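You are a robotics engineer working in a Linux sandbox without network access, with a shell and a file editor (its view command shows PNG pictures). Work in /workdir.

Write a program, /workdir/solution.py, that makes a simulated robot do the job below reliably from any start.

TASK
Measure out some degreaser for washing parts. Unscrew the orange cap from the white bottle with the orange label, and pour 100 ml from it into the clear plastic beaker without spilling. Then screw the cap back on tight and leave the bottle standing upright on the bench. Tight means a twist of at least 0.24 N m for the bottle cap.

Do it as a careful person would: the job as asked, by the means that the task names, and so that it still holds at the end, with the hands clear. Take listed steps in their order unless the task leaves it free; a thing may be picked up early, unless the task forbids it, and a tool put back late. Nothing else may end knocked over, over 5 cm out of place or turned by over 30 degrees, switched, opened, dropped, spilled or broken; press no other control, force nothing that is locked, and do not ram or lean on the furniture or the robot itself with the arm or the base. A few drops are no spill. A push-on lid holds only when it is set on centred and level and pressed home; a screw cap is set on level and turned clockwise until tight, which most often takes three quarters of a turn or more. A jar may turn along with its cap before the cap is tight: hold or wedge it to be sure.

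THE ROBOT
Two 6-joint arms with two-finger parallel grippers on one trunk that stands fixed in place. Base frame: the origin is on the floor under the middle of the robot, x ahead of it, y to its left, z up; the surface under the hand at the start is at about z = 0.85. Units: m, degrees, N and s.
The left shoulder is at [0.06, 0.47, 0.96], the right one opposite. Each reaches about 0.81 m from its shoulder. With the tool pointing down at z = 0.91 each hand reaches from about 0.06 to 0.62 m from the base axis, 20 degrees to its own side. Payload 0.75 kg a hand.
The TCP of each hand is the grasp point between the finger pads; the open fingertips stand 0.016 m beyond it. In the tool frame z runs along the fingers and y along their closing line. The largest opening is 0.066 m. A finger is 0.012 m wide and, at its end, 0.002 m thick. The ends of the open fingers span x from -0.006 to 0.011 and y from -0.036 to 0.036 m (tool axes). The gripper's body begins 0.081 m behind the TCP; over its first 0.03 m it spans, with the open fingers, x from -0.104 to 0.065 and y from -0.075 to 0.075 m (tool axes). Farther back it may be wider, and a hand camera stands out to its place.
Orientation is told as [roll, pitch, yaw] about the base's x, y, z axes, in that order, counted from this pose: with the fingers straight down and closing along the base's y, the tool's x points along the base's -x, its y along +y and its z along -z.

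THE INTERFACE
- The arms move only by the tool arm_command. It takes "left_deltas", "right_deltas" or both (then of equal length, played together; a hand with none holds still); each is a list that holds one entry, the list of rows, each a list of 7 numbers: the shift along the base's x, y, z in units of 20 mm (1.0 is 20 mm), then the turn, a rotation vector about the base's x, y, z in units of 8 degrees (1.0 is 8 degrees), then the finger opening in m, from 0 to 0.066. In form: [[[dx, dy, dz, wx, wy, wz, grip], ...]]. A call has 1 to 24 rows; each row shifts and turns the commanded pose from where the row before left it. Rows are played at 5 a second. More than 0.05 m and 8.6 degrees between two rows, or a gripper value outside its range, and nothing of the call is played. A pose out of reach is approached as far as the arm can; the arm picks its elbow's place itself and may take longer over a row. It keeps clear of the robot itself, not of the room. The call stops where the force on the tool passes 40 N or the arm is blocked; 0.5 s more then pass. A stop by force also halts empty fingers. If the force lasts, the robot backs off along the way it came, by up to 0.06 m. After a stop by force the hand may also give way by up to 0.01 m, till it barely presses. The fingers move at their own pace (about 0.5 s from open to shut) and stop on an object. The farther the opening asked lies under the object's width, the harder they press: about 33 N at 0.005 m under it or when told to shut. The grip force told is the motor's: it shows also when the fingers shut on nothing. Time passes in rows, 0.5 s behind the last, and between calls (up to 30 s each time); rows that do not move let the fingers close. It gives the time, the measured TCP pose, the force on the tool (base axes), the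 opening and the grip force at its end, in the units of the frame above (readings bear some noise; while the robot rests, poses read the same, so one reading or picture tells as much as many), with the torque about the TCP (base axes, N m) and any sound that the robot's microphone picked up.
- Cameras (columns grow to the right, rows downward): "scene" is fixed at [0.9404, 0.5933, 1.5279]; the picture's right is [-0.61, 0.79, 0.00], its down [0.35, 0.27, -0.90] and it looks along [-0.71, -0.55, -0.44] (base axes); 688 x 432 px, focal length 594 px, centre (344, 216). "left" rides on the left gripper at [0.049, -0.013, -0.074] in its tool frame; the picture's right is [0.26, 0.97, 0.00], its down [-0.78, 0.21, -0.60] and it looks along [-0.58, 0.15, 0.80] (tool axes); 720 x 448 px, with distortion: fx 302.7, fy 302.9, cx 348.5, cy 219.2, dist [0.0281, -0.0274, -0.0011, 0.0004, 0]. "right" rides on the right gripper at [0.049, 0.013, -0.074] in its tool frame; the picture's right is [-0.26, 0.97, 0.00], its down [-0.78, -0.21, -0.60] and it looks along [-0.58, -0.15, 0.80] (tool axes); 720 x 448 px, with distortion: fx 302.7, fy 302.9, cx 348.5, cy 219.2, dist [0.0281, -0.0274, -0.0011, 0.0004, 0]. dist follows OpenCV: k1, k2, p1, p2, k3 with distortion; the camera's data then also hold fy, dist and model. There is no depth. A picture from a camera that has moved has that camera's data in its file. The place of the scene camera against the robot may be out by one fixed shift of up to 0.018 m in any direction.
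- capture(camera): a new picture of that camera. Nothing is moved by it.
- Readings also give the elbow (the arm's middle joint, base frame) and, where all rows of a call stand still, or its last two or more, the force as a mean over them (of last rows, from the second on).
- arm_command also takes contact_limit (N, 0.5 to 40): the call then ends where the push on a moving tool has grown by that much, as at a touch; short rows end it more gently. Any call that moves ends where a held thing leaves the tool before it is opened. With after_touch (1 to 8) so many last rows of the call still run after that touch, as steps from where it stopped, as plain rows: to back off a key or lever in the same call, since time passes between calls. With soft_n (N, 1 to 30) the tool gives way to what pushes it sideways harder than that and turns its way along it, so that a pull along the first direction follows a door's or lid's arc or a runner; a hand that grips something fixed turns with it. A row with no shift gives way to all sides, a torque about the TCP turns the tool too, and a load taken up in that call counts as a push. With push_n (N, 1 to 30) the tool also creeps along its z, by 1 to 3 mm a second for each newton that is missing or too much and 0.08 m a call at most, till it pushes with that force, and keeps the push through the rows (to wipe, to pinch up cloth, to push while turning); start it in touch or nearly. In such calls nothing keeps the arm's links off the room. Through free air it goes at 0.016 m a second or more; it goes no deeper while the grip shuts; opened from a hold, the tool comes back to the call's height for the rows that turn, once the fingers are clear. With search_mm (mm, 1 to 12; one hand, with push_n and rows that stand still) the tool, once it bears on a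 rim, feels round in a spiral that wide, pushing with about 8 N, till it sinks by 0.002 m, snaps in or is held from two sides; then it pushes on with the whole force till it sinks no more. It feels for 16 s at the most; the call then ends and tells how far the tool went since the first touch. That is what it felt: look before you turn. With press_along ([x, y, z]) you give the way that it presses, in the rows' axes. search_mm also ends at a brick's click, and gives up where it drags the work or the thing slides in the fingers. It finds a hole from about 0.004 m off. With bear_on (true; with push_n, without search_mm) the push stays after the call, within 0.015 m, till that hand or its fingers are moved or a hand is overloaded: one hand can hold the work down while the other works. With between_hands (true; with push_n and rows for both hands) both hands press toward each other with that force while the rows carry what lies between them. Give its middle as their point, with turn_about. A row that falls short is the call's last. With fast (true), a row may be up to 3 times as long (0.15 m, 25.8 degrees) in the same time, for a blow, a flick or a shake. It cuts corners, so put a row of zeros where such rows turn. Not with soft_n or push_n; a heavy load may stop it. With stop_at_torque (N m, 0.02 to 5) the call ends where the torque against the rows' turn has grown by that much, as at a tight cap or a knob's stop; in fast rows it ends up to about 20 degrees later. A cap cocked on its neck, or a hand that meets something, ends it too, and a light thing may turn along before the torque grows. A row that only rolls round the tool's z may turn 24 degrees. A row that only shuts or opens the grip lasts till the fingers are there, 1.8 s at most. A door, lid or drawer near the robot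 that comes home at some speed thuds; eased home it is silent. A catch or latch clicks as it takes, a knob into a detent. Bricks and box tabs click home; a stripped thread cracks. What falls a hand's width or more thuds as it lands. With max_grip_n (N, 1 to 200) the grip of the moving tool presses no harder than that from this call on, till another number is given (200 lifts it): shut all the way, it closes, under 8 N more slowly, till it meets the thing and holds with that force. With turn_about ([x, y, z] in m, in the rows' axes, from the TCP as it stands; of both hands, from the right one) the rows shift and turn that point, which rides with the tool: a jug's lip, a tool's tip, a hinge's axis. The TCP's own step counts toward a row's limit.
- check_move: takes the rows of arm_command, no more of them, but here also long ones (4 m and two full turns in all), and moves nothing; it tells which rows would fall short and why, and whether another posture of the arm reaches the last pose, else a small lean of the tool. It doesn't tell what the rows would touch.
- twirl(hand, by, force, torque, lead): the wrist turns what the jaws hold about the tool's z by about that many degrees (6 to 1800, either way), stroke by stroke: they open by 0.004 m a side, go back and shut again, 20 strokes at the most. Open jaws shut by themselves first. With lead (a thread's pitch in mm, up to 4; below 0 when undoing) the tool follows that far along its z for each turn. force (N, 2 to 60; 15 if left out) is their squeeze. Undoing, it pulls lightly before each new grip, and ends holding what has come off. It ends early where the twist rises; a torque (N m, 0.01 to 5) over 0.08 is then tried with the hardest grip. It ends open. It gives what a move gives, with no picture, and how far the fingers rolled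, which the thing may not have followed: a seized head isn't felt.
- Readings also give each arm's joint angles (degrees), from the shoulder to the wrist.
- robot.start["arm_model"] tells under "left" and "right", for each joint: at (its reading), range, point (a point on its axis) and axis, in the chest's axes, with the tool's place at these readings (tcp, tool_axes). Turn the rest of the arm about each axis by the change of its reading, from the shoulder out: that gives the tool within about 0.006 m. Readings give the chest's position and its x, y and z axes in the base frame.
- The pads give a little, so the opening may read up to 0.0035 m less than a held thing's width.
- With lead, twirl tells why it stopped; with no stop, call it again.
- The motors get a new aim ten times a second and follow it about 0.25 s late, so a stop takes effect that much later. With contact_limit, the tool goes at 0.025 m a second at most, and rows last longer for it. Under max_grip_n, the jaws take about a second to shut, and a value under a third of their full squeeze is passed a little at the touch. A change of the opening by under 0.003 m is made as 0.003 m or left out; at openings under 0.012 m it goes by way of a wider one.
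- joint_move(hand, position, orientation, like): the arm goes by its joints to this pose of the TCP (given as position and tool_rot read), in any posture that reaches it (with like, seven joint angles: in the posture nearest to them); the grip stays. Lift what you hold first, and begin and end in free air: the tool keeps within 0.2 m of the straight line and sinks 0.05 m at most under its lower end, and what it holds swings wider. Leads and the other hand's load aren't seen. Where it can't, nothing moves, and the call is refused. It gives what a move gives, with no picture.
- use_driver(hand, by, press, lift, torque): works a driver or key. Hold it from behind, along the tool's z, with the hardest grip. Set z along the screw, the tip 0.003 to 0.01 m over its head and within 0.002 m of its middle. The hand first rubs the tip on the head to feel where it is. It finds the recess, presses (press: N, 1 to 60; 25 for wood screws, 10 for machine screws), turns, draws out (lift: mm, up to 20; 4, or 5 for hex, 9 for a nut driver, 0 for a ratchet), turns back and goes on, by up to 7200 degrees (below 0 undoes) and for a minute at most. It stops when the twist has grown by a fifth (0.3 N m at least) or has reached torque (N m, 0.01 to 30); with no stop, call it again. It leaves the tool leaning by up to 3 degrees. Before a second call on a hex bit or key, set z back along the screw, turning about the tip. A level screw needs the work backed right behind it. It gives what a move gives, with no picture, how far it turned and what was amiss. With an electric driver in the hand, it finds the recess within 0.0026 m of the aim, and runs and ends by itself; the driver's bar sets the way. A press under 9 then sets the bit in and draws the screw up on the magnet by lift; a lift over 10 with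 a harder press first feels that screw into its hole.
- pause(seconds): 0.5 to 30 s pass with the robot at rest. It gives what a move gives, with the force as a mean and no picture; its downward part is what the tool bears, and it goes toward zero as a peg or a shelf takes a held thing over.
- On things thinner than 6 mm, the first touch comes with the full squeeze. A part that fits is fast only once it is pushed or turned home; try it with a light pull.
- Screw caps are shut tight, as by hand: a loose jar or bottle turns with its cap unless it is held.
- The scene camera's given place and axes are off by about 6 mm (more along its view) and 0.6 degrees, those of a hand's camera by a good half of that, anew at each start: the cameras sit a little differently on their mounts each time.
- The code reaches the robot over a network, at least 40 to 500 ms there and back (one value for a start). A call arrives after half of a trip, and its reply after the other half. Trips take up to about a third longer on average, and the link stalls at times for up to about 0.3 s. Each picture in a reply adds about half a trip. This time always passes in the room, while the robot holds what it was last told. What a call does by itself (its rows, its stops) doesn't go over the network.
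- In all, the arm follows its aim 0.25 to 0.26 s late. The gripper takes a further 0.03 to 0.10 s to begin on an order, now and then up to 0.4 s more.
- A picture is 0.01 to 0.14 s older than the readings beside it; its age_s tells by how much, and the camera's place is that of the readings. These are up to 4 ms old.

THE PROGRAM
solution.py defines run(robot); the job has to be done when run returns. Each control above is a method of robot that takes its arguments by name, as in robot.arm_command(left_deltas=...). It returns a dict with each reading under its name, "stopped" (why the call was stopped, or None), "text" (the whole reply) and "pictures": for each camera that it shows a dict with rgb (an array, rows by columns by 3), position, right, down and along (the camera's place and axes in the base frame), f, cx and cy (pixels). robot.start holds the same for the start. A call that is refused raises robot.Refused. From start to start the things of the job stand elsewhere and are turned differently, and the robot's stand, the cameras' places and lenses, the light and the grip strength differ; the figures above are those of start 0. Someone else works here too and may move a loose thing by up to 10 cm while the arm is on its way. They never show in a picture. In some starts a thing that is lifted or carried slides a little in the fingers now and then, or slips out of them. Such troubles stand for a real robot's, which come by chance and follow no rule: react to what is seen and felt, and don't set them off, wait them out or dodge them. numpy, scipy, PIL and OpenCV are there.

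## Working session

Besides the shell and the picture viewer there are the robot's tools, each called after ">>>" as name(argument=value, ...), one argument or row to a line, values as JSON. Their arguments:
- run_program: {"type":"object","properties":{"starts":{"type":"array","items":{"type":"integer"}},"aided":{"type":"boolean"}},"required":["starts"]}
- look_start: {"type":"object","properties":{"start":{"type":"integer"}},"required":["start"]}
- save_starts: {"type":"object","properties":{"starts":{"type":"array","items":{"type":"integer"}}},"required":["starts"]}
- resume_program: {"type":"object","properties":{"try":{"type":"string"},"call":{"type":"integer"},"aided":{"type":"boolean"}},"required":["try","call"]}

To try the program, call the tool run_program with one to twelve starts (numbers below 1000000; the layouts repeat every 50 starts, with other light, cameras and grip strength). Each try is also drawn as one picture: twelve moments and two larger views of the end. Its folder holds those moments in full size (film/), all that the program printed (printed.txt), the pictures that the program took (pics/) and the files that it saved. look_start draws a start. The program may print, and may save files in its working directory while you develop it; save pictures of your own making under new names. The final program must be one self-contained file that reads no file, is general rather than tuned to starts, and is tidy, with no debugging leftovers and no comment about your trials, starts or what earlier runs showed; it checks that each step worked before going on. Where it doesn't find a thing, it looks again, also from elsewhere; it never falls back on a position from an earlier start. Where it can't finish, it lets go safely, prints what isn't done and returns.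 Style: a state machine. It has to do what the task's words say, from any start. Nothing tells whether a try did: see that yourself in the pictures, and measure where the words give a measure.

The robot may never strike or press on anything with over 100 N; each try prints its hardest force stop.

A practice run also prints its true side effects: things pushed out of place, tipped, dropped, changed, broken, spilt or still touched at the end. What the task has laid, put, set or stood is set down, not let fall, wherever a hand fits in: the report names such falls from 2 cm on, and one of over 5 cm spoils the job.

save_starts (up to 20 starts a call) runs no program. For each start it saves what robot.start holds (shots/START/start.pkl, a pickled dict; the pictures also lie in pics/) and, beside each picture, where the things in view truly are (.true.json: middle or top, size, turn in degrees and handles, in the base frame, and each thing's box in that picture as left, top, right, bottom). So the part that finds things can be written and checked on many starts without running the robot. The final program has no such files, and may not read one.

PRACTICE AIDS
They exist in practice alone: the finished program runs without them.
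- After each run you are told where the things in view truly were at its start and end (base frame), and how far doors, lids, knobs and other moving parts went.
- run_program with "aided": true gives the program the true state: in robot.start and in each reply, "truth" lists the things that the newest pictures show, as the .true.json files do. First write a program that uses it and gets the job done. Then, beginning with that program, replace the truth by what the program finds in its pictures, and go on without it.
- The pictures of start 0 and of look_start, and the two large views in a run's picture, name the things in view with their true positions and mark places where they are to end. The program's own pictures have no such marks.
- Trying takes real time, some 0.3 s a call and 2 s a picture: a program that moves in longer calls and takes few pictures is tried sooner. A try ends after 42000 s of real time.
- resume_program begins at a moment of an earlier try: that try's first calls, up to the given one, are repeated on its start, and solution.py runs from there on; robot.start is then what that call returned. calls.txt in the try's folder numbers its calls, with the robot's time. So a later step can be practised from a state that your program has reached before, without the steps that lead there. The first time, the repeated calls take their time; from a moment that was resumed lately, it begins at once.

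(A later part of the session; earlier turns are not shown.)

>>> run_program(
  starts=[30,80,38,32,26,9,2,34,31,35,5,13],
  aided=true,
)

```text
start 30: the program ran to its end; ended at 379 s after 233 calls; force stops 0; side effects: none; picture: runs/056_start30/film.png
truly, at the start (base frame, m): degreaser bottle middle [0.497, -0.025, 0.944], turned -78.0 degrees; wash beaker middle [0.476, -0.226, 0.895], turned -4.0 degrees; bottle cap middle [0.497, -0.025, 1.033], turned -78.0 degrees; yellow harness brake connector middle [0.599, 0.139, 0.865], turned -60.0 degrees; blue-ringed harness throttle connector middle [0.609, 0.153, 0.868], turned -80.0 degrees; green harness display connector middle [0.62, 0.151, 0.876], turned -59.0 degrees; yellow-ringed harness brake connector middle [0.607, 0.178, 0.864], turned -121.0 degrees; wiring harness middle [0.595, 0.189, 0.857], turned 163.0 degrees
truly, at the end (base frame, m): degreaser bottle middle [0.384, 0.124, 0.944], turned -66.0 degrees; wash beaker middle [0.476, -0.226, 0.895], turned -4.0 degrees; bottle cap middle [0.384, 0.124, 1.034], turned 10.0 degrees; yellow harness brake connector middle [0.599, 0.139, 0.865], turned -60.0 degrees; green harness display connector middle [0.62, 0.151, 0.876], turned -59.0 degrees; yellow-ringed harness brake connector middle [0.607, 0.178, 0.864], turned -121.0 degrees; wiring harness middle [0.595, 0.189, 0.857], turned 163.0 degrees; harness branch middle [0.629, 0.199, 0.869]; right brake handle middle [0.663, 0.056, 0.862], turned to -0.0 degrees (shut 0.0, open 22.0); harness branch middle [0.632, 0.194, 0.865]; harness cable middle [0.64, 0.169, 0.859]; harness branch middle [0.633, 0.197, 0.858]; harness branch middle [0.639, 0.19, 0.859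]; left brake handle middle [0.683, -0.062, 0.862], turned to -0.0 degrees (shut 0.0, open 22.0); brake lever lead middle [0.699, 0.008, 0.855]; left brake lever middle [0.702, 0.002, 0.865], turned -90.0 degrees
truly, parts that move: left brake handle turns from 0 (shut) to 22 (open) degrees: -0 at the start, -0 to -0 on the way, -0 at the end; right brake handle turns from 0 (shut) to 22 (open) degrees: -0 at the start, -0 to -0 on the way, -0 at the end; left barrel adjuster turns from 0 (shut) to 1800 (open) degrees: 0 at the start, 0 to 0 on the way, 0 at the end
233 Done: about 100 ml poured, cap tight, bottle standing

start 80: the program ran to its end; ended at 321 s after 245 calls; force stops 0; side effects: none; picture: runs/056_start80/film.png
truly, at the start (base frame, m): degreaser bottle middle [0.497, -0.025, 0.944], turned -78.0 degrees; wash beaker middle [0.476, -0.226, 0.895], turned -4.0 degrees; bottle cap middle [0.497, -0.025, 1.033], turned -78.0 degrees; yellow harness brake connector middle [0.599, 0.139, 0.865], turned -60.0 degrees; blue-ringed harness throttle connector middle [0.609, 0.153, 0.868], turned -80.0 degrees; lock ring middle [0.6, -0.38, 0.9], turned -90.0 degrees; green harness display connector middle [0.62, 0.151, 0.876], turned -59.0 degrees; yellow-ringed harness brake connector middle [0.607, 0.178, 0.864], turned -121.0 degrees; wiring harness middle [0.595, 0.189, 0.857], turned 163.0 degrees
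truly, at the end (base frame, m): degreaser bottle middle [0.381, 0.13, 0.944], turned -64.0 degrees; wash beaker middle [0.476, -0.226, 0.895], turned -4.0 degrees; bottle cap middle [0.381, 0.13, 1.034], turned -63.0 degrees; test lead plug middle [0.591, 0.516, 0.855], turned 96.0 degrees; harness branch middle [0.629, 0.199, 0.869]; harness cable middle [0.64, 0.168, 0.859]; right brake handle middle [0.663, 0.055, 0.862], turned to -0.0 degrees (shut 0.0, open 22.0); right brake lever middle [0.725, 0.08, 0.865], turned -90.0 degrees; chainring middle [0.747, 0.34, 0.86], turned 95.0 degrees
truly, parts that move: left brake handle turns from 0 (shut) to 22 (open) degrees: -0 at the start, -0 to -0 on the way, -0 at the end; right brake handle turns from 0 (shut) to 22 (open) degrees: -0 at the start, -0 to -0 on the way, -0 at the end; left barrel adjuster turns from 0 (shut) to 1800 (open) degrees: 0 at the start, 0 to 0 on the way, 0 at the end; right barrel adjuster turns from 0 (shut) to 1800 (open) degrees: 0 at the start, 0 to 0 on the way, 0 at the end
245 Done: about 100 ml poured, cap tight, bottle standing

start 38: the program ran to its end; ended at 352 s after 281 calls; force stops 0; side effects: none; picture: runs/056_start38/film.png
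truly, at the start (base frame, m): degreaser bottle middle [0.409, -0.029, 0.944], turned 12.0 degrees; wash beaker middle [0.529, -0.291, 0.895], turned -111.0 degrees; bottle cap middle [0.409, -0.029, 1.033], turned 12.0 degrees
truly, at the end (base frame, m): degreaser bottle middle [0.407, 0.157, 0.944], turned 20.0 degrees; wash beaker middle [0.529, -0.291, 0.895], turned -111.0 degrees; bottle cap middle [0.407, 0.157, 1.034], turned 91.0 degrees; yellow harness brake connector middle [0.649, 0.139, 0.865], turned -60.0 degrees; harness cable middle [0.69, 0.169, 0.859]; right brake handle middle [0.713, 0.056, 0.862], turned to -0.0 degrees (shut 0.0, open 22.0)
truly, parts that move: left brake handle turns from 0 (shut) to 22 (open) degrees: -0 at the start, -0 to -0 on the way, -0 at the end; right brake handle turns from 0 (shut) to 22 (open) degrees: -0 at the start, -0 to -0 on the way, -0 at the end; left barrel adjuster turns from 0 (shut) to 1800 (open) degrees: 0 at the start, 0 to 0 on the way, 0 at the end; right barrel adjuster turns from 0 (shut) to 1800 (open) degrees: 0 at the start, 0 to 0 on the way, 0 at the end
281 Done: about 99 ml poured, cap tight, bottle standing

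start 32: the program ran to its end; ended at 385 s after 308 calls; force stops 0; side effects: none; picture: runs/056_start32/film.png
truly, at the start (base frame, m): degreaser bottle middle [0.499, 0.196, 0.944], turned 71.0 degrees; wash beaker middle [0.482, -0.249, 0.895], turned -8.0 degrees; bottle cap middle [0.499, 0.196, 1.033], turned 71.0 degrees; yellow harness brake connector middle [0.599, 0.189, 0.865], turned -60.0 degrees; wiring harness middle [0.595, 0.239, 0.857], turned 163.0 degrees; green harness display connector middle [0.62, 0.201, 0.876], turned -59.0 degrees; harness branch middle [0.629, 0.249, 0.869]; harness branch middle [0.632, 0.244, 0.865]
truly, at the end (base frame, m): degreaser bottle middle [0.405, 0.155, 0.944], turned 70.0 degrees; wash beaker middle [0.482, -0.249, 0.895], turned -8.0 degrees; bottle cap middle [0.405, 0.155, 1.034], turned 141.0 degrees; yellow harness brake connector middle [0.599, 0.189, 0.865], turned -60.0 degrees; green harness display connector middle [0.62, 0.201, 0.876], turned -59.0 degrees; wiring harness middle [0.595, 0.239, 0.857], turned 163.0 degrees; test lead plug middle [0.591, 0.566, 0.855], turned 96.0 degrees; right brake handle middle [0.663, 0.106, 0.862], turned to -0.0 degrees (shut 0.0, open 22.0); harness main connector middle [0.644, 0.188, 0.856], turned 56.0 degrees; harness branch middle [0.629, 0.249, 0.869]; harness cable middle [0.64, 0.219, 0.859]; harness branch middle [0.632, 0.244, 0.865]; harness branch middle [0.633, 0.247, 0.858]; harness branch middle [0.639, 0.24, 0.859]; left brake handle middle [0.683, -0.012, 0.862], turned to -0.0 degrees (shut 0.0, open 22.0); brake lever lead middle [0.699, 0.058, 0.855]
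truly, parts that move: left brake handle turns from 0 (shut) to 22 (open) degrees: -0 at the start, -0 to -0 on the way, -0 at the end; right brake handle turns from 0 (shut) to 22 (open) degrees: -0 at the start, -0 to -0 on the way, -0 at the end; right barrel adjuster turns from 0 (shut) to 1800 (open) degrees: 0 at the start, 0 to 0 on the way, 0 at the end
308 Done: about 98 ml poured, cap tight, bottle standing

start 26: the program ran to its end; ended at 387 s after 313 calls; force stops 0; side effects: none; picture: runs/056_start26/film.png
truly, at the start (base frame, m): degreaser bottle middle [0.442, 0.093, 0.944], turned -6.0 degrees; wash beaker middle [0.577, -0.163, 0.895], turned 133.0 degrees; bottle cap middle [0.442, 0.093, 1.033], turned -6.0 degrees
truly, at the end (base frame, m): degreaser bottle middle [0.393, 0.169, 0.944], turned 6.0 degrees; wash beaker middle [0.577, -0.163, 0.895], turned 133.0 degrees; bottle cap middle [0.393, 0.169, 1.034], turned 64.0 degrees; yellow harness brake connector middle [0.649, 0.189, 0.865], turned -60.0 degrees; green harness display connector middle [0.67, 0.201, 0.876], turned -59.0 degrees; yellow-ringed harness brake connector middle [0.657, 0.228, 0.864], turned -121.0 degrees; wiring harness middle [0.645, 0.239, 0.857], turned 163.0 degrees; test lead plug middle [0.641, 0.566, 0.855], turned 96.0 degrees; harness branch middle [0.679, 0.249, 0.869]; harness branch middle [0.682, 0.244, 0.865]; harness main connector middle [0.694, 0.188, 0.856], turned 56.0 degrees; harness cable middle [0.69, 0.219, 0.859]; right brake handle middle [0.713, 0.106, 0.862], turned to -0.0 degrees (shut 0.0, open 22.0); harness branch middle [0.683, 0.247, 0.858]; harness branch middle [0.689, 0.24, 0.859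]
truly, parts that move: right brake handle turns from 0 (shut) to 22 (open) degrees: -0 at the start, -0 to -0 on the way, -0 at the end; left brake handle turns from 0 (shut) to 22 (open) degrees: -0 at the start, -0 to -0 on the way, -0 at the end; left barrel adjuster turns from 0 (shut) to 1800 (open) degrees: 0 at the start, 0 to 0 on the way, 0 at the end
246 the bottle has slid in the fingers
313 Done: about 99 ml poured, cap tight, bottle standing

start 9: the program ran to its end; ended at 400 s after 259 calls; force stops 0; side effects: none; picture: runs/056_start9/film.png
truly, at the start (base frame, m): degreaser bottle middle [0.425, 0.138, 0.944], turned -125.0 degrees; wash beaker middle [0.539, -0.21, 0.895], turned 43.0 degrees; bottle cap middle [0.425, 0.138, 1.033], turned -125.0 degrees; microfibre cloth middle [0.48, -0.512, 0.853], its own corners [[0.37, -0.417, 0.854], [0.385, -0.619, 0.853], [0.589, -0.607, 0.855], [0.576, -0.402, 0.856]], 100% lying open; nail brush middle [0.62, -0.37, 0.867], turned -5.0 degrees
truly, at the end (base frame, m): degreaser bottle middle [0.401, 0.152, 0.944], turned -125.0 degrees; wash beaker middle [0.539, -0.21, 0.895], turned 43.0 degrees; bottle cap middle [0.401, 0.152, 1.034], turned -56.0 degrees; yellow harness brake connector middle [0.649, 0.239, 0.865], turned -60.0 degrees; wiring harness middle [0.645, 0.289, 0.857], turned 163.0 degrees; yellow-ringed harness brake connector middle [0.657, 0.278, 0.864], turned -121.0 degrees; harness branch middle [0.679, 0.299, 0.869]; green harness display connector middle [0.67, 0.251, 0.876], turned -59.0 degrees; harness branch middle [0.682, 0.294, 0.865]; test lead plug middle [0.641, 0.616, 0.855], turned 96.0 degrees; harness branch middle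 [0.683, 0.297, 0.858]; harness branch middle [0.689, 0.29, 0.859]; right brake handle middle [0.713, 0.156, 0.862], turned to -0.0 degrees (shut 0.0, open 22.0); harness cable middle [0.69, 0.269, 0.859]; harness main connector middle [0.694, 0.238, 0.856], turned 56.0 degrees; left brake handle middle [0.733, 0.038, 0.862], turned to -0.0 degrees (shut 0.0, open 22.0)
truly, parts that move: right brake handle turns from 0 (shut) to 22 (open) degrees: -0 at the start, -0 to -0 on the way, -0 at the end; left brake handle turns from 0 (shut) to 22 (open) degrees: -0 at the start, -0 to -0 on the way, -0 at the end
259 Done: about 102 ml poured, cap tight, bottle standing

start 2: the program ran to its end; ended at 397 s after 244 calls; force stops 0; side effects: none; picture: runs/056_start2/film.png
truly, at the start (base frame, m): degreaser bottle middle [0.408, 0.056, 0.944], turned -26.0 degrees; wash beaker middle [0.473, -0.075, 0.895], turned -170.0 degrees; bottle cap middle [0.408, 0.056, 1.033], turned -26.0 degrees; yellow harness brake connector middle [0.599, 0.189, 0.865], turned -60.0 degrees; blue-ringed harness throttle connector middle [0.609, 0.203, 0.868], turned -80.0 degrees; green harness display connector middle [0.62, 0.201, 0.876], turned -59.0 degrees; yellow-ringed harness brake connector middle [0.607, 0.228, 0.864], turned -121.0 degrees; wiring harness middle [0.595, 0.239, 0.857], turned 163.0 degrees; harness branch middle [0.629, 0.249, 0.869]; harness branch middle [0.632, 0.244, 0.865]; harness branch middle [0.633, 0.247, 0.858]; harness cable middle [0.64, 0.218, 0.859]
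truly, at the end (base frame, m): degreaser bottle middle [0.386, 0.145, 0.944], turned 10.0 degrees; wash beaker middle [0.473, -0.075, 0.895], turned -170.0 degrees; bottle cap middle [0.386, 0.145, 1.034], turned 60.0 degrees; right brake handle middle [0.663, 0.105, 0.862], turned to -0.0 degrees (shut 0.0, open 22.0); harness branch middle [0.629, 0.249, 0.869]; harness cable middle [0.64, 0.218, 0.859]; left brake handle middle [0.683, -0.013, 0.862], turned to -0.0 degrees (shut 0.0, open 22.0); brake lever lead middle [0.699, 0.058, 0.855]; left brake lever middle [0.702, 0.052, 0.866], turned -90.0 degrees; chainring middle [0.747, 0.39, 0.86], turned 95.0 degrees; left brake plug middle [0.718, 0.076, 0.854], turned 26.0 degrees; right brake lever middle [0.725, 0.13, 0.865], turned -90.0 degrees
truly, parts that move: left brake handle turns from 0 (shut) to 22 (open) degrees: -0 at the start, -0 to -0 on the way, -0 at the end; right brake handle turns from 0 (shut) to 22 (open) degrees: -0 at the start, -0 to -0 on the way, -0 at the end; right barrel adjuster turns from 0 (shut) to 1800 (open) degrees: 0 at the start, 0 to 0 on the way, 0 at the end
188 the bottle has slid in the fingers
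244 Done: about 100 ml poured, cap tight, bottle standing

start 34: the program ran to its end; ended at 397 s after 266 calls; force stops 0; side effects: none; picture: runs/056_start34/film.png
truly, at the start (base frame, m): degreaser bottle middle [0.411, 0.045, 0.944], turned 97.0 degrees; wash beaker middle [0.519, -0.08, 0.895], turned -134.0 degrees; bottle cap middle [0.411, 0.045, 1.033], turned 97.0 degrees; yellow harness brake connector middle [0.649, 0.239, 0.865], turned -60.0 degrees
truly, at the end (base frame, m): degreaser bottle middle [0.41, 0.156, 0.944], turned 103.0 degrees; wash beaker middle [0.519, -0.08, 0.895], turned -134.0 degrees; bottle cap middle [0.41, 0.156, 1.034], turned 173.0 degrees; yellow harness brake connector middle [0.649, 0.239, 0.865], turned -60.0 degrees; wiring harness middle [0.645, 0.289, 0.857], turned 163.0 degrees; yellow-ringed harness brake connector middle [0.657, 0.278, 0.864], turned -121.0 degrees; green harness display connector middle [0.67, 0.251, 0.876], turned -59.0 degrees; harness branch middle [0.679, 0.299, 0.869]; harness branch middle [0.682, 0.294, 0.865]; test lead plug middle [0.641, 0.616, 0.855], turned 96.0 degrees; harness branch middle [0.683, 0.297, 0.858]; right brake handle middle [0.713, 0.155, 0.862], turned to -0.0 degrees (shut 0.0, open 22.0); harness branch middle [0.689, 0.29, 0.859]; harness main connector middle [0.694, 0.237, 0.856], turned 56.0 degrees; harness cable middle [0.69, 0.268, 0.859]; left brake handle middle [0.733, 0.037, 0.862], turned to -0.0 degrees (shut 0.0, open 22.0)
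truly, parts that move: left brake handle turns from 0 (shut) to 22 (open) degrees: -0 at the start, -0 to -0 on the way, -0 at the end; right brake handle turns from 0 (shut) to 22 (open) degrees: -0 at the start, -0 to -0 on the way, -0 at the end; left barrel adjuster turns from 0 (shut) to 1800 (open) degrees: 0 at the start, 0 to 0 on the way, 0 at the end
266 Done: about 98 ml poured, cap tight, bottle standing

start 31: the program ran to its end; ended at 408 s after 239 calls; force stops 0; side effects: none; picture: runs/056_start31/film.png
truly, at the start (base frame, m): degreaser bottle middle [0.435, 0.127, 0.944], turned 6.0 degrees; wash beaker middle [0.398, -0.142, 0.895], turned -26.0 degrees; bottle cap middle [0.435, 0.127, 1.033], turned 6.0 degrees; microfibre cloth middle [0.38, -0.612, 0.853], its own corners [[0.27, -0.517, 0.854], [0.285, -0.719, 0.853], [0.489, -0.707, 0.855], [0.476, -0.502, 0.856]], 100% lying open; nail brush middle [0.52, -0.47, 0.867], turned -5.0 degrees; lock ring middle [0.55, -0.38, 0.9], turned -90.0 degrees; yellow harness brake connector middle [0.549, 0.139, 0.865], turned -60.0 degrees; wiring harness middle [0.545, 0.189, 0.857], turned 163.0 degrees; yellow-ringed harness brake connector middle [0.557, 0.178, 0.864], turned -121.0 degrees; blue-ringed harness throttle connector middle [0.559, 0.153, 0.868], turned -80.0 degrees; green harness display connector middle [0.57, 0.151, 0.876], turned -59.0 degrees; harness branch middle [0.579, 0.199, 0.869]; harness branch middle [0.582, 0.194, 0.865]; harness branch middle [0.583, 0.197, 0.858]; harness branch middle [0.589, 0.19, 0.859]; harness cable middle [0.59, 0.169, 0.859]
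truly, at the end (base frame, m): degreaser bottle middle [0.369, 0.158, 0.944], turned 9.0 degrees; wash beaker middle [0.398, -0.142, 0.895], turned -27.0 degrees; bottle cap middle [0.369, 0.158, 1.034], turned 89.0 degrees; yellow harness brake connector middle [0.549, 0.139, 0.865], turned -60.0 degrees; blue-ringed harness throttle connector middle [0.559, 0.153, 0.868], turned -80.0 degrees; green harness display connector middle [0.57, 0.151, 0.876], turned -59.0 degrees; yellow-ringed harness brake connector middle [0.557, 0.178, 0.864], turned -121.0 degrees; wiring harness middle [0.545, 0.189, 0.857], turned 163.0 degrees; harness branch middle [0.579, 0.199, 0.869]; harness branch middle [0.582, 0.194, 0.865]; harness cable middle [0.59, 0.169, 0.859]; harness branch middle [0.583, 0.197, 0.858]; harness branch middle [0.589, 0.19, 0.859]; right brake handle middle [0.613, 0.056, 0.862], turned to -0.0 degrees (shut 0.0, open 22.0); brake lever lead middle [0.649, 0.008, 0.855]; left brake handle middle [0.633, -0.062, 0.862], turned to -0.0 degrees (shut 0.0, open 22.0)
truly, parts that move: right brake handle turns from 0 (shut) to 22 (open) degrees: -0 at the start, -0 to -0 on the way, -0 at the end; left brake handle turns from 0 (shut) to 22 (open) degrees: -0 at the start, -0 to -0 on the way, -0 at the end; right barrel adjuster turns from 0 (shut) to 1800 (open) degrees: 0 at the start, 0 to 0 on the way, 0 at the end
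239 Done: about 99 ml poured, cap tight, bottle standing

start 35: the program ran to its end; ended at 322 s after 242 calls; force stops 0; side effects: none; picture: runs/056_start35/film.png
truly, at the start (base frame, m): degreaser bottle middle [0.439, 0.017, 0.944], turned -79.0 degrees; wash beaker middle [0.339, -0.143, 0.895], turned -101.0 degrees; bottle cap middle [0.439, 0.017, 1.033], turned -79.0 degrees; yellow harness brake connector middle [0.549, 0.189, 0.865], turned -60.0 degrees; blue-ringed harness throttle connector middle [0.559, 0.203, 0.868], turned -80.0 degrees; green harness display connector middle [0.57, 0.201, 0.876], turned -59.0 degrees; yellow-ringed harness brake connector middle [0.557, 0.228, 0.864], turned -121.0 degrees; wiring harness middle [0.545, 0.239, 0.857], turned 163.0 degrees; lock ring middle [0.55, -0.33, 0.9], turned -90.0 degrees; harness branch middle [0.579, 0.249, 0.869]; right brake handle middle [0.613, 0.106, 0.862], turned to -0.0 degrees (shut 0.0, open 22.0); harness branch middle [0.582, 0.244, 0.865]; harness cable middle [0.59, 0.219, 0.859]; harness branch middle [0.583, 0.247, 0.858]; harness branch middle [0.589, 0.24, 0.859]
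truly, at the end (base frame, m): degreaser bottle middle [0.366, 0.117, 0.944], turned -29.0 degrees; wash beaker middle [0.339, -0.143, 0.895], turned -101.0 degrees; bottle cap middle [0.366, 0.117, 1.034], turned 1.0 degrees; chainring middle [0.697, 0.39, 0.86], turned 95.0 degrees; right brake lever middle [0.675, 0.13, 0.865], turned -90.0 degrees; left barrel adjuster middle [0.702, 0.062, 0.865], turned to 0.0 degrees (shut 0.0, open 1800.0)
truly, parts that move: right brake handle turns from 0 (shut) to 22 (open) degrees: -0 at the start, -0 to -0 on the way, -0 at the end; left brake handle turns from 0 (shut) to 22 (open) degrees: -0 at the start, -0 to -0 on the way, -0 at the end; left barrel adjuster turns from 0 (shut) to 1800 (open) degrees: 0 at the start, 0 to 0 on the way, 0 at the end
242 Done: about 99 ml poured, cap tight, bottle standing

start 5: the program ran to its end; ended at 382 s after 226 calls; force stops 0; side effects: none; picture: runs/056_start5/film.png
truly, at the start (base frame, m): degreaser bottle middle [0.38, 0.169, 0.944], turned 26.0 degrees; wash beaker middle [0.361, 0.015, 0.895], turned 126.0 degrees; bottle cap middle [0.38, 0.169, 1.033], turned 26.0 degrees; microfibre cloth middle [0.43, -0.512, 0.853], its own corners [[0.32, -0.417, 0.854], [0.335, -0.619, 0.853], [0.539, -0.607, 0.855], [0.526, -0.402, 0.856]], 100% lying open; nail brush middle [0.57, -0.37, 0.867], turned -5.0 degrees; yellow harness brake connector middle [0.599, 0.239, 0.865], turned -60.0 degrees; wiring harness middle [0.595, 0.289, 0.857], turned 163.0 degrees; yellow-ringed harness brake connector middle [0.607, 0.278, 0.864], turned -121.0 degrees; blue-ringed harness throttle connector middle [0.609, 0.253, 0.868], turned -80.0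 degrees; green harness display connector middle [0.62, 0.251, 0.876], turned -59.0 degrees; sponge middle [0.53, -0.68, 0.866]; harness branch middle [0.629, 0.299, 0.869]; harness branch middle [0.632, 0.294, 0.865]; harness branch middle [0.633, 0.297, 0.858]
truly, at the end (base frame, m): degreaser bottle middle [0.356, 0.167, 0.944], turned 26.0 degrees; wash beaker middle [0.361, 0.015, 0.895], turned 126.0 degrees; bottle cap middle [0.356, 0.167, 1.034], turned 60.0 degrees
truly, parts that move: right brake handle turns from 0 (shut) to 22 (open) degrees: -0 at the start, -0 to -0 on the way, -0 at the end; left brake handle turns from 0 (shut) to 22 (open) degrees: -0 at the start, -0 to -0 on the way, -0 at the end
226 Done: about 100 ml poured, cap tight, bottle standing

start 13: the program ran to its end; ended at 657 s after 435 calls; force stops 2, the hardest at 40 N; side effects: none; picture: runs/056_start13/film.png
truly, at the start (base frame, m): degreaser bottle middle [0.549, 0.072, 0.944], turned -97.0 degrees; wash beaker middle [0.447, -0.133, 0.895], turned 76.0 degrees; bottle cap middle [0.549, 0.072, 1.033], turned -97.0 degrees
truly, at the end (base frame, m): degreaser bottle middle [0.397, 0.185, 0.944], turned -74.0 degrees; wash beaker middle [0.447, -0.133, 0.895], turned 76.0 degrees; bottle cap middle [0.397, 0.185, 1.036], turned -6.0 degrees; yellow harness brake connector middle [0.649, 0.189, 0.865], turned -60.0 degrees; test lead plug middle [0.641, 0.566, 0.855], turned 96.0 degrees; blue-ringed harness throttle connector middle [0.659, 0.203, 0.868], turned -80.0 degrees; green harness display connector middle [0.67, 0.201, 0.876], turned -59.0 degrees; yellow-ringed harness brake connector middle [0.657, 0.228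, 0.864], turned -121.0 degrees; wiring harness middle [0.645, 0.239, 0.857], turned 163.0 degrees; harness branch middle [0.679, 0.249, 0.869]; harness main connector middle [0.694, 0.188, 0.856], turned 56.0 degrees; right brake handle middle [0.713, 0.106, 0.862], turned to -0.0 degrees (shut 0.0, open 22.0); harness branch middle [0.682, 0.244, 0.865]; harness cable middle [0.69, 0.219, 0.859]; harness branch middle [0.683, 0.247, 0.858]; harness branch middle [0.689, 0.24, 0.859]
truly, parts that move: left brake handle turns from 0 (shut) to 22 (open) degrees: -0 at the start, -0 to -0 on the way, -0 at the end; right brake handle turns from 0 (shut) to 22 (open) degrees: -0 at the start, -0 to -0 on the way, -0 at the end
48 the bottle has slid in the fingers
64 centre: the left hand does not see the cap
71 centre: the left hand does not see the cap
78 centre: the left hand does not see the cap
85 centre: the left hand does not see the cap
279 seat: the left arm was stopped on its way
308 seat: the left arm was stopped on its way
344 seat: the left arm was stopped on its way
372 seat: the left arm was stopped on its way
423 let_go: the right hand does not rise
427 let_go: the right arm was stopped on its way
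435 Done: about 98 ml poured, cap tight, bottle standing
```

```bash
cd /workdir; grep -v "gauge\|sight_spout" runs/056_start13/log.txt | cut -c1-330 | head -120
```

```text
== 0 t=0.0 survey
[2 t=3.0] survey [0.5597 0.0698 0.85  ] [ 0.4538 -0.1323  0.9496] tle=[0.549, 0.072, 0.944]/0/-97 cap=[0.549, 0.072, 1.033]/0/-97 ker=[0.447, -0.133, 0.895]/0/76
== 2 t=3.0 approach
[7 t=12.2] hover err=39.4 cap=[0.5249 0.0873 1.0393] ax=[0. 0.] tle=[0.549, 0.072, 0.944]/0/-97 cap=[0.549, 0.072, 1.033]/0/-97 ker=[0.447, -0.133, 0.895]/0/76
[8 t=12.2] look_round [ 0.4191 -0.1148  0.9496] to_room=[ 0.0347 -0.0174  0.    ] bench=0.8606 edge=0.317 gap=0.208 tle=[0.549, 0.072, 0.944]/0/-97 cap=[0.549, 0.072, 1.033]/0/-97 ker=[0.447, -0.133, 0.895]/0/76
[12 t=18.1] hover err=9.5 cap=[0.5322 0.0908 1.0445] ax=[-0.0411  0.0416] tle=[0.549, 0.072, 0.944]/0/-97 cap=[0.549, 0.072, 1.033]/0/-97 ker=[0.447, -0.133, 0.895]/0/76
== 12 t=18.1 straddle
[13 t=18.1] look_round [ 0.4263 -0.1114  0.9495] to_room=[ 0.0274 -0.0208 -0.    ] bench=0.8605 edge=0.332 gap=0.208 tle=[0.549, 0.072, 0.944]/0/-97 cap=[0.549, 0.072, 1.033]/0/-97 ker=[0.447, -0.133, 0.895]/0/76
[16 t=21.7] hover err=1.2 cap=[0.5324 0.0897 1.0441] ax=[-0.0284  0.0481] tle=[0.549, 0.072, 0.944]/0/-97 cap=[0.549, 0.072, 1.033]/0/-97 ker=[0.447, -0.133, 0.895]/0/76
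[19 t=25.9] hover err=5.5 cap=[0.5356 0.0868 1.0406] ax=[-0.0537  0.0454] tle=[0.549, 0.072, 0.944]/0/-97 cap=[0.549, 0.072, 1.033]/0/-97 ker=[0.447, -0.133, 0.895]/0/76
[23 t=29.7] hover err=3.4 cap=[0.5331 0.089  1.0399] ax=[-0.0495  0.0471] tle=[0.549, 0.072, 0.944]/0/-97 cap=[0.549, 0.072, 1.033]/0/-97 ker=[0.447, -0.133, 0.895]/0/76
[27 t=33.0] hover err=0.8 cap=[0.5336 0.0883 1.0399] ax=[-0.048   0.0455] tle=[0.549, 0.072, 0.944]/0/-97 cap=[0.549, 0.072, 1.033]/0/-97 ker=[0.447, -0.133, 0.895]/0/76
== 27 t=33.0 grasp
[34 t=42.5] note_standing held=89.1 b=[0.5389 0.0818 0.8573] right p=[0.5345 0.0866 0.9464] aim-p=[ 2. -0. 10.] w=0.0625 q=[58.2, 57.6, 0.0, 57.7, 55.8, -41.9, -52.4] tle=[0.549, 0.071, 0.944]/0/-97 cap=[0.549, 0.071, 1.034]/0/-97 ker=[0.447, -0.133, 0.895]/0/76
== 34 t=42.5 bring
[35 t=42.5] look_round [ 0.4241 -0.1113  0.9492] to_room=[ 0.0295 -0.0209  0.    ] bench=0.8602 edge=0.331 gap=0.208 tle=[0.549, 0.071, 0.944]/0/-97 cap=[0.549, 0.071, 1.034]/0/-97 ker=[0.447, -0.133, 0.895]/0/76
[41 t=50.7] lift right p=[0.5262 0.0743 0.9664] aim-p=[-1. -0. 58.] w=0.0625 q=[58.4, 51.2, 0.0, 64.0, 60.3, -40.1, -58.0]
[44 t=56.2] haul right p=[0.3773 0.1818 0.9824] aim-p=[1. 1. 2.] w=0.0636 q=[67.2, 48.5, 0.0, 69.8, 21.2, -33.2, -21.8]
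   land from right p=[0.3773 0.1818 0.9824] aim-p=[1. 1. 2.] w=0.0636 q=[ to right p=[0.3784 0.1822 0.982 ] aim-p=[ -1.   0. -22.] w=0.06
[48 t=60.6] note_standing held=124.7 b=[0.3892 0.1862 0.8573] right p=[0.3784 0.1822 0.982 ] aim-p=[ -1.   0. -22.] w=0.0634 q=[67.2, 49.2, 0.0, 69.3, 20.7, -34.7, -21.2] tle=[0.402, 0.17, 0.946]/7/-69 cap=[0.392, 0.168, 1.035]/7/-69 ker=[0.447, -0.133, 0.895]/0/76
== 48 t=60.6 regrip
PRINT the bottle has slid in the fingers
[50 t=61.8] find_hold None was h=124.7 at=[0. 0. 0.] lean=0.0 side=-0.0 w 0.0634 0.0625
[53 t=67.9] find_hold None was h=124.7 at=[0. 0. 0.] lean=0.0 side=-0.0 w 0.0634 0.0625
[60 t=82.1] note_standing held=97.1 b=[0.3759 0.162  0.8573] right p=[0.3713 0.1665 0.9544] aim-p=[-4.  1.  9.] w=0.0643 q=[67.3, 47.2, 0.0, 75.9, 21.4, -34.2, -21.6] tle=[0.393, 0.155, 0.947]/15/-68 cap=[0.375, 0.141, 1.033]/15/-68 ker=[0.447, -0.133, 0.895]/0/76
== 60 t=82.1 bring
[61 t=82.1] look_round [ 0.424  -0.1112  0.9492] to_room=[ 0.0295 -0.0209  0.    ] bench=0.8602 edge=0.331 gap=0.045 tle=[0.393, 0.155, 0.947]/15/-68 cap=[0.375, 0.141, 1.033]/15/-68 ker=[0.447, -0.133, 0.895]/0/76
== 61 t=82.1 centre
[64 t=86.3] SETBACK the left hand does not see the cap left p=[0.3907 0.1581 1.1188] aim-p=[ 0. -3. -3.] w=0.066 q=[42.8, 15.8, 0.0, 57.9, 1.2, 98.4, -0.8] right p=[0.3708 0.1663 0.9546] aim-p=[-4.  1.  9.] w=0.0643 q=[67.3, 47.0, 0.0, 76.0, 21.4, -34.1, -21.6] tle=[0.392, 0.155, 0.947]/15/-68 cap=[0.374, 0.14, 1.033]/15/-68 ker
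PRINT centre: the left hand does not see the cap
== 64 t=86.3 take_stock
== 65 t=89.4 put_back
== 67 t=95.5 bring
[68 t=95.5] look_round [ 0.424  -0.1112  0.9492] to_room=[ 0.0295 -0.0209  0.    ] bench=0.8602 edge=0.331 gap=0.045 tle=[0.391, 0.155, 0.947]/15/-68 cap=[0.374, 0.14, 1.033]/15/-68 ker=[0.447, -0.133, 0.895]/0/76
== 68 t=95.5 centre
[71 t=101.9] SETBACK the left hand does not see the cap left p=[0.3899 0.1575 1.1167] aim-p=[ 1. -3. -1.] w=0.066 q=[43.0, 15.8, 0.0, 58.2, 1.0, 98.2, -0.2] right p=[0.3702 0.1659 0.9544] aim-p=[-3.  2.  9.] w=0.0642 q=[67.3, 46.8, 0.0, 76.3, 21.4, -33.9, -21.6] tle=[0.391, 0.155, 0.947]/15/-68 cap=[0.373, 0.14, 1.034]/15/-68 ke
PRINT centre: the left hand does not see the cap
== 71 t=101.9 take_stock
== 72 t=105.6 put_back
== 74 t=111.8 bring
[75 t=111.8] look_round [ 0.424  -0.1112  0.9492] to_room=[ 0.0295 -0.0209  0.    ] bench=0.8602 edge=0.331 gap=0.045 tle=[0.391, 0.154, 0.947]/15/-68 cap=[0.373, 0.139, 1.034]/15/-68 ker=[0.447, -0.133, 0.895]/0/76
== 75 t=111.8 centre
[78 t=118.0] SETBACK the left hand does not see the cap left p=[0.3882 0.1595 1.1186] aim-p=[ 3. -5. -3.] w=0.066 q=[43.0, 15.4, 0.0, 58.5, 1.0, 98.4, 0.0] right p=[0.3699 0.1657 0.9545] aim-p=[-3.  2.  9.] w=0.0642 q=[67.3, 46.7, 0.0, 76.4, 21.4, -33.8, -21.6] tle=[0.391, 0.154, 0.947]/15/-68 cap=[0.373, 0.139, 1.033]/15/-68 ke
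PRINT centre: the left hand does not see the cap
== 78 t=118.0 take_stock
== 79 t=121.0 put_back
== 81 t=127.2 bring
[82 t=127.2] look_round [ 0.424  -0.1112  0.9492] to_room=[ 0.0295 -0.0209  0.    ] bench=0.8602 edge=0.331 gap=0.045 tle=[0.391, 0.154, 0.947]/15/-68 cap=[0.373, 0.139, 1.033]/15/-68 ker=[0.447, -0.133, 0.895]/0/76
== 82 t=127.2 centre
[85 t=133.6] SETBACK the left hand does not see the cap left p=[0.3909 0.1582 1.1176] aim-p=[ 0. -3. -2.] w=0.066 q=[42.9, 16.1, 0.0, 57.6, 1.0, 98.8, -0.5] right p=[0.3697 0.1656 0.9547] aim-p=[-3.  2.  9.] w=0.0642 q=[67.3, 46.7, 0.0, 76.5, 21.4, -33.7, -21.6] tle=[0.391, 0.154, 0.947]/15/-68 cap=[0.373, 0.139, 1.033]/15/-68 k
PRINT centre: the left hand does not see the cap
== 85 t=133.6 take_stock
== 86 t=137.0 put_back
== 88 t=143.1 bring
[89 t=143.1] look_round [ 0.424  -0.1112  0.9492] to_room=[ 0.0295 -0.0209  0.    ] bench=0.8602 edge=0.331 gap=0.045 tle=[0.391, 0.154, 0.947]/15/-68 cap=[0.373, 0.139, 1.033]/15/-68 ker=[0.447, -0.133, 0.895]/0/76
== 89 t=143.1 centre
[92 t=149.4] sight_cap in tool [  2.1301 -32.9764  75.3458] [-0.0774 -0.25  ] cam=0.56 sup=[0.05 0.43] left p=[0.3895 0.158  1.1171] aim-p=[ 1. -3. -1.] w=0.066 q=[43.1, 15.8, 0.0, 58.2, 0.8, 98.4, -0.2]
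== 93 t=154.1 unscrew
[96 t=157.7] sight_cap in tool [-5.1509  1.3865 41.9306] [-0.0352 -0.0237] cam=0.57 sup=[1.   0.91] left p=[0.365  0.122  1.0809] aim-p=[ 0. -3. -1.] w=0.066 q=[55.4, 22.8, 0.0, 55.7, -15.8, 102.7, -164.7]
[100 t=162.5] sight_cap in tool [-1.3292  0.2168 20.7152] [ 0.0087 -0.0029] cam=0.57 sup=[1.   0.85] left p=[0.3643 0.1287 1.0617] aim-p=[ 0.  1. 11.] w=0.066 q=[54.7, 18.4, 0.0, 66.1, -14.9, 94.0, -163.4]
[103 t=166.3] sight_cap in tool [-0.3405 -0.3261  1.667 ] [ 0.0037 -0.0014] cam=0.57 sup=[1.   0.86] left p=[0.3671 0.1323 1.0431] aim-p=[ 1.  0. 10.] w=0.066 q=[54.1, 18.1, 0.0, 70.0, -14.7, 90.7, -163.0]
[104 t=168.9] take_cap left p=[0.3671 0.1324 1.0428] aim-p=[ 1.  0. 10.] w=0.0319 q=[53.9, 18.0, 0.0, 70.2, -14.3, 90.5, -163.1] gf=32.8 tle=[0.39, 0.154, 0.947]/15/-68 cap=[0.373, 0.139, 1.034]/15/-68 ker=[0.447, -0.133, 0.895]/0/76
[110 t=178.5] sight_mouth cap [-1.1085 -0.8101  2.0913] [ 0.0037 -0.0014] mouth in cap [  3.47    -1.6796 151.5188] [0.0358 0.0472] tle=[0.39, 0.154, 0.947]/12/-68 cap=[0.366, 0.14, 1.071]/15/-97 ker=[0.447, -0.133, 0.895]/0/76
[111 t=180.3] pull_cap True left p=[0.3607 0.1327 1.1208] aim-p=[ 1. -3. -2.] w=0.0318 q=[54.8, 18.6, 0.0, 54.3, -15.2, 103.6, 164.1]
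== 111 t=180.3 carry
[113 t=183.6] look_round [ 0.424  -0.1112  0.9492] to_room=[ 0.0295 -0.0209  0.    ] bench=0.8602 edge=0.331 gap=0.045 tle=[0.391, 0.154, 0.947]/12/-68 cap=[0.426, 0.433, 1.145]/7/-119 ker=[0.447, -0.133, 0.895]/0/76
[118 t=189.6] lift right p=[0.3672 0.1673 0.9671] aim-p=[-0.  0. 57.] w=0.064 q=[67.5, 44.0, 0.0, 75.8, 26.7, -26.7, -26.8]
[121 t=195.3] haul right p=[0.3604 0.1527 1.1083] aim-p=[-3. -9. 42.] w=0.064 q=[67.7, 30.2, 0.0, 72.0, 60.2, -13.7, -62.1]
[124 t=201.8] haul right p=[ 0.4267 -0.1272  1.1138] aim-p=[0. 0. 7.] w=0.0631 q=[57.7, 1.9, 0.0, 117.2, 58.9, -47.9, -47.9]
== 124 t=201.8 take_aim
[134 t=217.9] find_hold ('h=97.1 at=[ 0.2 -0.4 -0.9] lean=-14.8 side=0.4', array([0.97, 0.53, 0.97])) was h=97.1 at=[0. 0. 0.] lean=0.0 side=-0.0 w 0.0627 0.0643
[143 t=232.6] take_aim way=19 rim=[ 0.4327 -0.1132  0.9424] dry=[-0.72 -0.67 -0.67 -0.7  -0.74 -0.72 -0.74 -0.72 -0.73 -0.75 -0.72 -0.73 -0.71 -0.42] tle=[0.494, -0.213, 1.014]/56/-117 cap=[0.339, -0.021, 0.976]/39/14 ker=[0.447, -0.133, 0.895]/0/76
== 143 t=232.6 pour
== 207 t=285.7 top_up
== 225 t=325.7 put_back
== 236 t=347.1 bring
[237 t=347.1] look_round [ 0.424  -0.1111  0.9492] to_room=[ 0.0295 -0.0209  0.    ] bench=0.8602 edge=0.331 gap=0.045 tle=[0.467, -0.128, 1.093]/15/-108 cap=[0.425, 0.433, 1.142]/7/-119 ker=[0.447, -0.133, 0.895]/0/76
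[237 t=347.1] haul right p=[ 0.4573 -0.1124  1.1071] aim-p=[ 1. -0.  4.] w=0.0625 q=[54.7, 7.5, 0.0, 111.7, 55.4, -45.8, -44.9]
[239 t=354.3] haul right p=[0.369  0.1645 1.0761] aim-p=[ 1.  1. 20.] w=0.0625 q=[67.2, 35.9, 0.0, 72.5, 31.3, -22.1, -33.1]
[241 t=358.1] haul right p=[0.3696 0.1638 0.9979] aim-p=[-0. -0.  8.] w=0.0625 q=[67.2, 42.9, 0.0, 76.7, 21.6, -33.3, -22.3]
   land from right p=[0.3696 0.1638 0.9979] aim-p=[-0. -0.  8.] w=0.0625  to right p=[0.3678 0.1637 0.9567] aim-p=[2. 0. 1.] w=0.0625 q=[
[249 t=366.8] note_standing held=99.4 b=[0.3754 0.1642 0.8573] right p=[0.3678 0.1637 0.9567] aim-p=[2. 0. 1.] w=0.0625 q=[67.4, 47.5, 0.0, 77.3, 18.6, -39.0, -18.7] tle=[0.388, 0.149, 0.947]/17/-71 cap=[0.424, 0.433, 1.147]/7/-119 ker=[0.447, -0.133, 0.895]/0/76
== 249 t=366.8 bring
[250 t=366.8] look_round [ 0.4241 -0.1113  0.9492] to_room=[ 0.0295 -0.0209  0.    ] bench=0.8602 edge=0.331 gap=0.045 tle=[0.388, 0.149, 0.947]/17/-71 cap=[0.424, 0.433, 1.147]/7/-119 ker=[0.447, -0.133, 0.895]/0/76
== 250 t=366.8 offer
[254 t=373.5] sight_mouth cap [-1.1116 -0.5064  3.2696] [ 0.0037 -0.0014] mouth in cap [ 11.5677 -15.0883 111.1585] [ 0.0273 -0.278 ] tle=[0.388, 0.149, 0.947]/17/-71 cap=[0.364, 0.149, 1.107]/7/-92 ker=[0.447, -0.133, 0.895]/0/76
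[257 t=380.3] sight_mouth cap [-0.8896 -0.3321  3.4814] [ 0.0037 -0.0014] mouth in cap [ -1.1191  -0.078  141.9707] [-0.0099 -0.0042] tle=[0.388, 0.149, 0.947]/17/-71 cap=[0.365, 0.118, 1.078]/16/-90 ker=[0.447, -0.133, 0.895]/0/76
== 257 t=380.3 seat
[262 t=385.4] sight_mouth cap [-1.4006 -0.5731  3.3417] [ 0.0037 -0.0014] mouth in cap [ -2.2308  -0.7496 159.2146] [0.0032 0.0009] tle=[0.388, 0.149, 0.947]/17/-71 cap=[0.369, 0.122, 1.061]/16/-89 ker=[0.447, -0.133, 0.895]/0/76
[271 t=400.7] hook gap=9.2 left p=[0.3617 0.1159 1.0524] aim-p=[ 1. -2. -4.] w=0.0318 q=[55.9, 21.2, 0.0, 63.5, -14.9, 95.2, 172.4]
[278 t=406.9] sight_mouth cap [-1.1648 -0.6399  3.1423] [ 0.0037 -0.0014] mouth in cap [ -0.9786  -5.2104 159.5022] [-0.0057 -0.0542] tle=[0.388, 0.149, 0.947]/20/-71 cap=[0.367, 0.122, 1.06]/16/-89 ker=[0.447, -0.133, 0.895]/0/76
  [279] !! arm_command ['left hand out of reach, approached as far as the arm can: row 3 (row 3: joint 6 at its end (1 is at the shoulder); short by 0.006 m and 3.0 degrees)']
[279 t=408.8] SETBACK the left arm was stopped on its way left p=[0.3603 0.1086 1.0526] aim-p=[0. 0. 0.] w=0.0318 q=[58.9, 22.9, 0.0, 62.1, -20.8, 96.4, 175.1] right p=[0.3678 0.1638 0.9565] aim-p=[ 2. -0.  1.] w=0.0625 q=[67.4, 47.7, 0.0, 77.2, 18.4, -39.5, -18.6] tle=[0.388, 0.149, 0.947]/20/-71 cap=[0.367, 0.117, 1.043]/21/-8
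PRINT seat: the left arm was stopped on its way
== 279 t=408.8 take_stock
== 279 t=408.8 put_back
== 281 t=413.2 bring
[282 t=413.2] look_round [ 0.4241 -0.1113  0.9492] to_room=[ 0.0295 -0.0209  0.    ] bench=0.8602 edge=0.331 gap=0.045 tle=[0.388, 0.149, 0.947]/20/-71 cap=[0.425, 0.434, 1.157]/7/-118 ker=[0.447, -0.133, 0.895]/0/76
== 282 t=413.2 offer
[286 t=419.9] sight_mouth cap [-1.003  -0.3747  3.184 ] [ 0.0037 -0.0014] mouth in cap [12.7233 12.5269 99.1585] [ 0.0728 -0.364 ] tle=[0.388, 0.149, 0.947]/20/-71 cap=[0.344, 0.128, 1.117]/9/-95 ker=[0.447, -0.133, 0.895]/0/76
[289 t=429.6] sight_mouth cap [-1.1648 -0.5721  3.1317] [ 0.0037 -0.0014] mouth in cap [ -3.3309  -0.5447 141.8086] [-0.0179 -0.0046] tle=[0.388, 0.149, 0.947]/20/-71 cap=[0.363, 0.111, 1.075]/19/-92 ker=[0.447, -0.133, 0.895]/0/76
== 289 t=429.6 seat
[293 t=433.8] sight_mouth cap [-1.4466 -0.3036  3.2603] [ 0.0037 -0.0014] mouth in cap [ -0.5961   0.734  159.652 ] [0.0089 0.0049] tle=[0.388, 0.149, 0.947]/20/-71 cap=[0.363, 0.116, 1.058]/19/-92 ker=[0.447, -0.133, 0.895]/0/76
[299 t=446.1] hook gap=9.7 left p=[0.3586 0.1128 1.0506] aim-p=[  3.  -3. -15.] w=0.0318 q=[57.4, 22.2, 0.0, 62.8, -17.5, 96.3, 171.5]
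[307 t=453.4] sight_mouth cap [-1.1081 -0.6931  3.4312] [ 0.0037 -0.0014] mouth in cap [ -1.3806  -3.9011 157.53  ] [-0.0065 -0.0384] tle=[0.388, 0.149, 0.946]/22/-70 cap=[0.363, 0.116, 1.06]/20/-91 ker=[0.447, -0.133, 0.895]/0/76
  [308] !! arm_command ['left hand out of reach, approached as far as the arm can: row 3 (row 3: joint 6 at its end (1 is at the shoulder); short by 0.005 m and 2.0 degrees)']
[308 t=455.2] SETBACK the left arm was stopped on its way left p=[0.3537 0.1058 1.049 ] aim-p=[0. 0. 0.] w=0.0318 q=[60.8, 22.7, 0.0, 63.8, -23.4, 95.8, 175.1] right p=[0.3676 0.164  0.9561] aim-p=[ 2. -0.  2.] w=0.0625 q=[67.4, 47.8, 0.0, 77.2, 18.4, -39.5, -18.5] tle=[0.388, 0.149, 0.946]/22/-70 cap=[0.361, 0.114, 1.04]/24/-90
PRINT seat: the left arm was stopped on its way
== 308 t=455.2 take_stock
== 308 t=455.2 put_back
== 310 t=459.5 bring
[311 t=459.5] look_round [ 0.4241 -0.1113  0.9492] to_room=[ 0.0295 -0.0209  0.    ] bench=0.8602 edge=0.331 gap=0.045 tle=[0.388, 0.149, 0.946]/22/-70 cap=[0.427, 0.432, 1.155]/7/-118 ker=[0.447, -0.133, 0.895]/0/76
== 311 t=459.5 offer
[315 t=466.3] sight_mouth cap [-0.8162 -0.2863  3.4569] [ 0.0037 -0.0014] mouth in cap [-13.6647  -7.9601 109.0157] [ 0.0423 -0.3971] tle=[0.388, 0.149, 0.946]/22/-70 cap=[0.376, 0.127, 1.111]/9/-92 ker=[0.447, -0.133, 0.895]/0/76
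[318 t=475.0] sight_mouth cap [-1.005  -0.5028  3.3634] [ 0.0037 -0.0014] mouth in cap [ -2.1109  -1.2573 136.9026] [-0.0271 -0.0097] tle=[0.388, 0.149, 0.946]/22/-70 cap=[0.358, 0.107, 1.078]/21/-88 ker=[0.447, -0.133, 0.895]/0/76
== 318 t=475.0 seat
[323 t=480.2] sight_mouth cap [-1.2841 -0.6593  3.5494] [ 0.0037 -0.0014] mouth in cap [ -1.4421   1.4232 159.249 ] [0.0115 0.007 ] tle=[0.388, 0.149, 0.946]/22/-70 cap=[0.36, 0.111, 1.056]/22/-88 ker=[0.447, -0.133, 0.895]/0/76
[335 t=498.0] hook gap=9.2 left p=[0.3525 0.1062 1.0479] aim-p=[  5.   1. -21.] w=0.0318 q=[59.4, 23.9, 0.0, 61.2, -19.7, 98.3, 175.0]
[343 t=505.2] sight_mouth cap [-1.3994 -0.6501  3.8141] [ 0.0037 -0.0014] mouth in cap [ -0.9763   0.1654 158.5017] [-0.0031 -0.0038] tle=[0.387, 0.149, 0.946]/23/-70 cap=[0.36, 0.113, 1.057]/22/-88 ker=[0.447, -0.133, 0.895]/0/76
  [344] !! arm_command ['left hand out of reach, approached as far as the arm can: row 2 (row 2: joint 6 at its end (1 is at the shoulder); short by 0.005 m and 3.0 degrees)']
```

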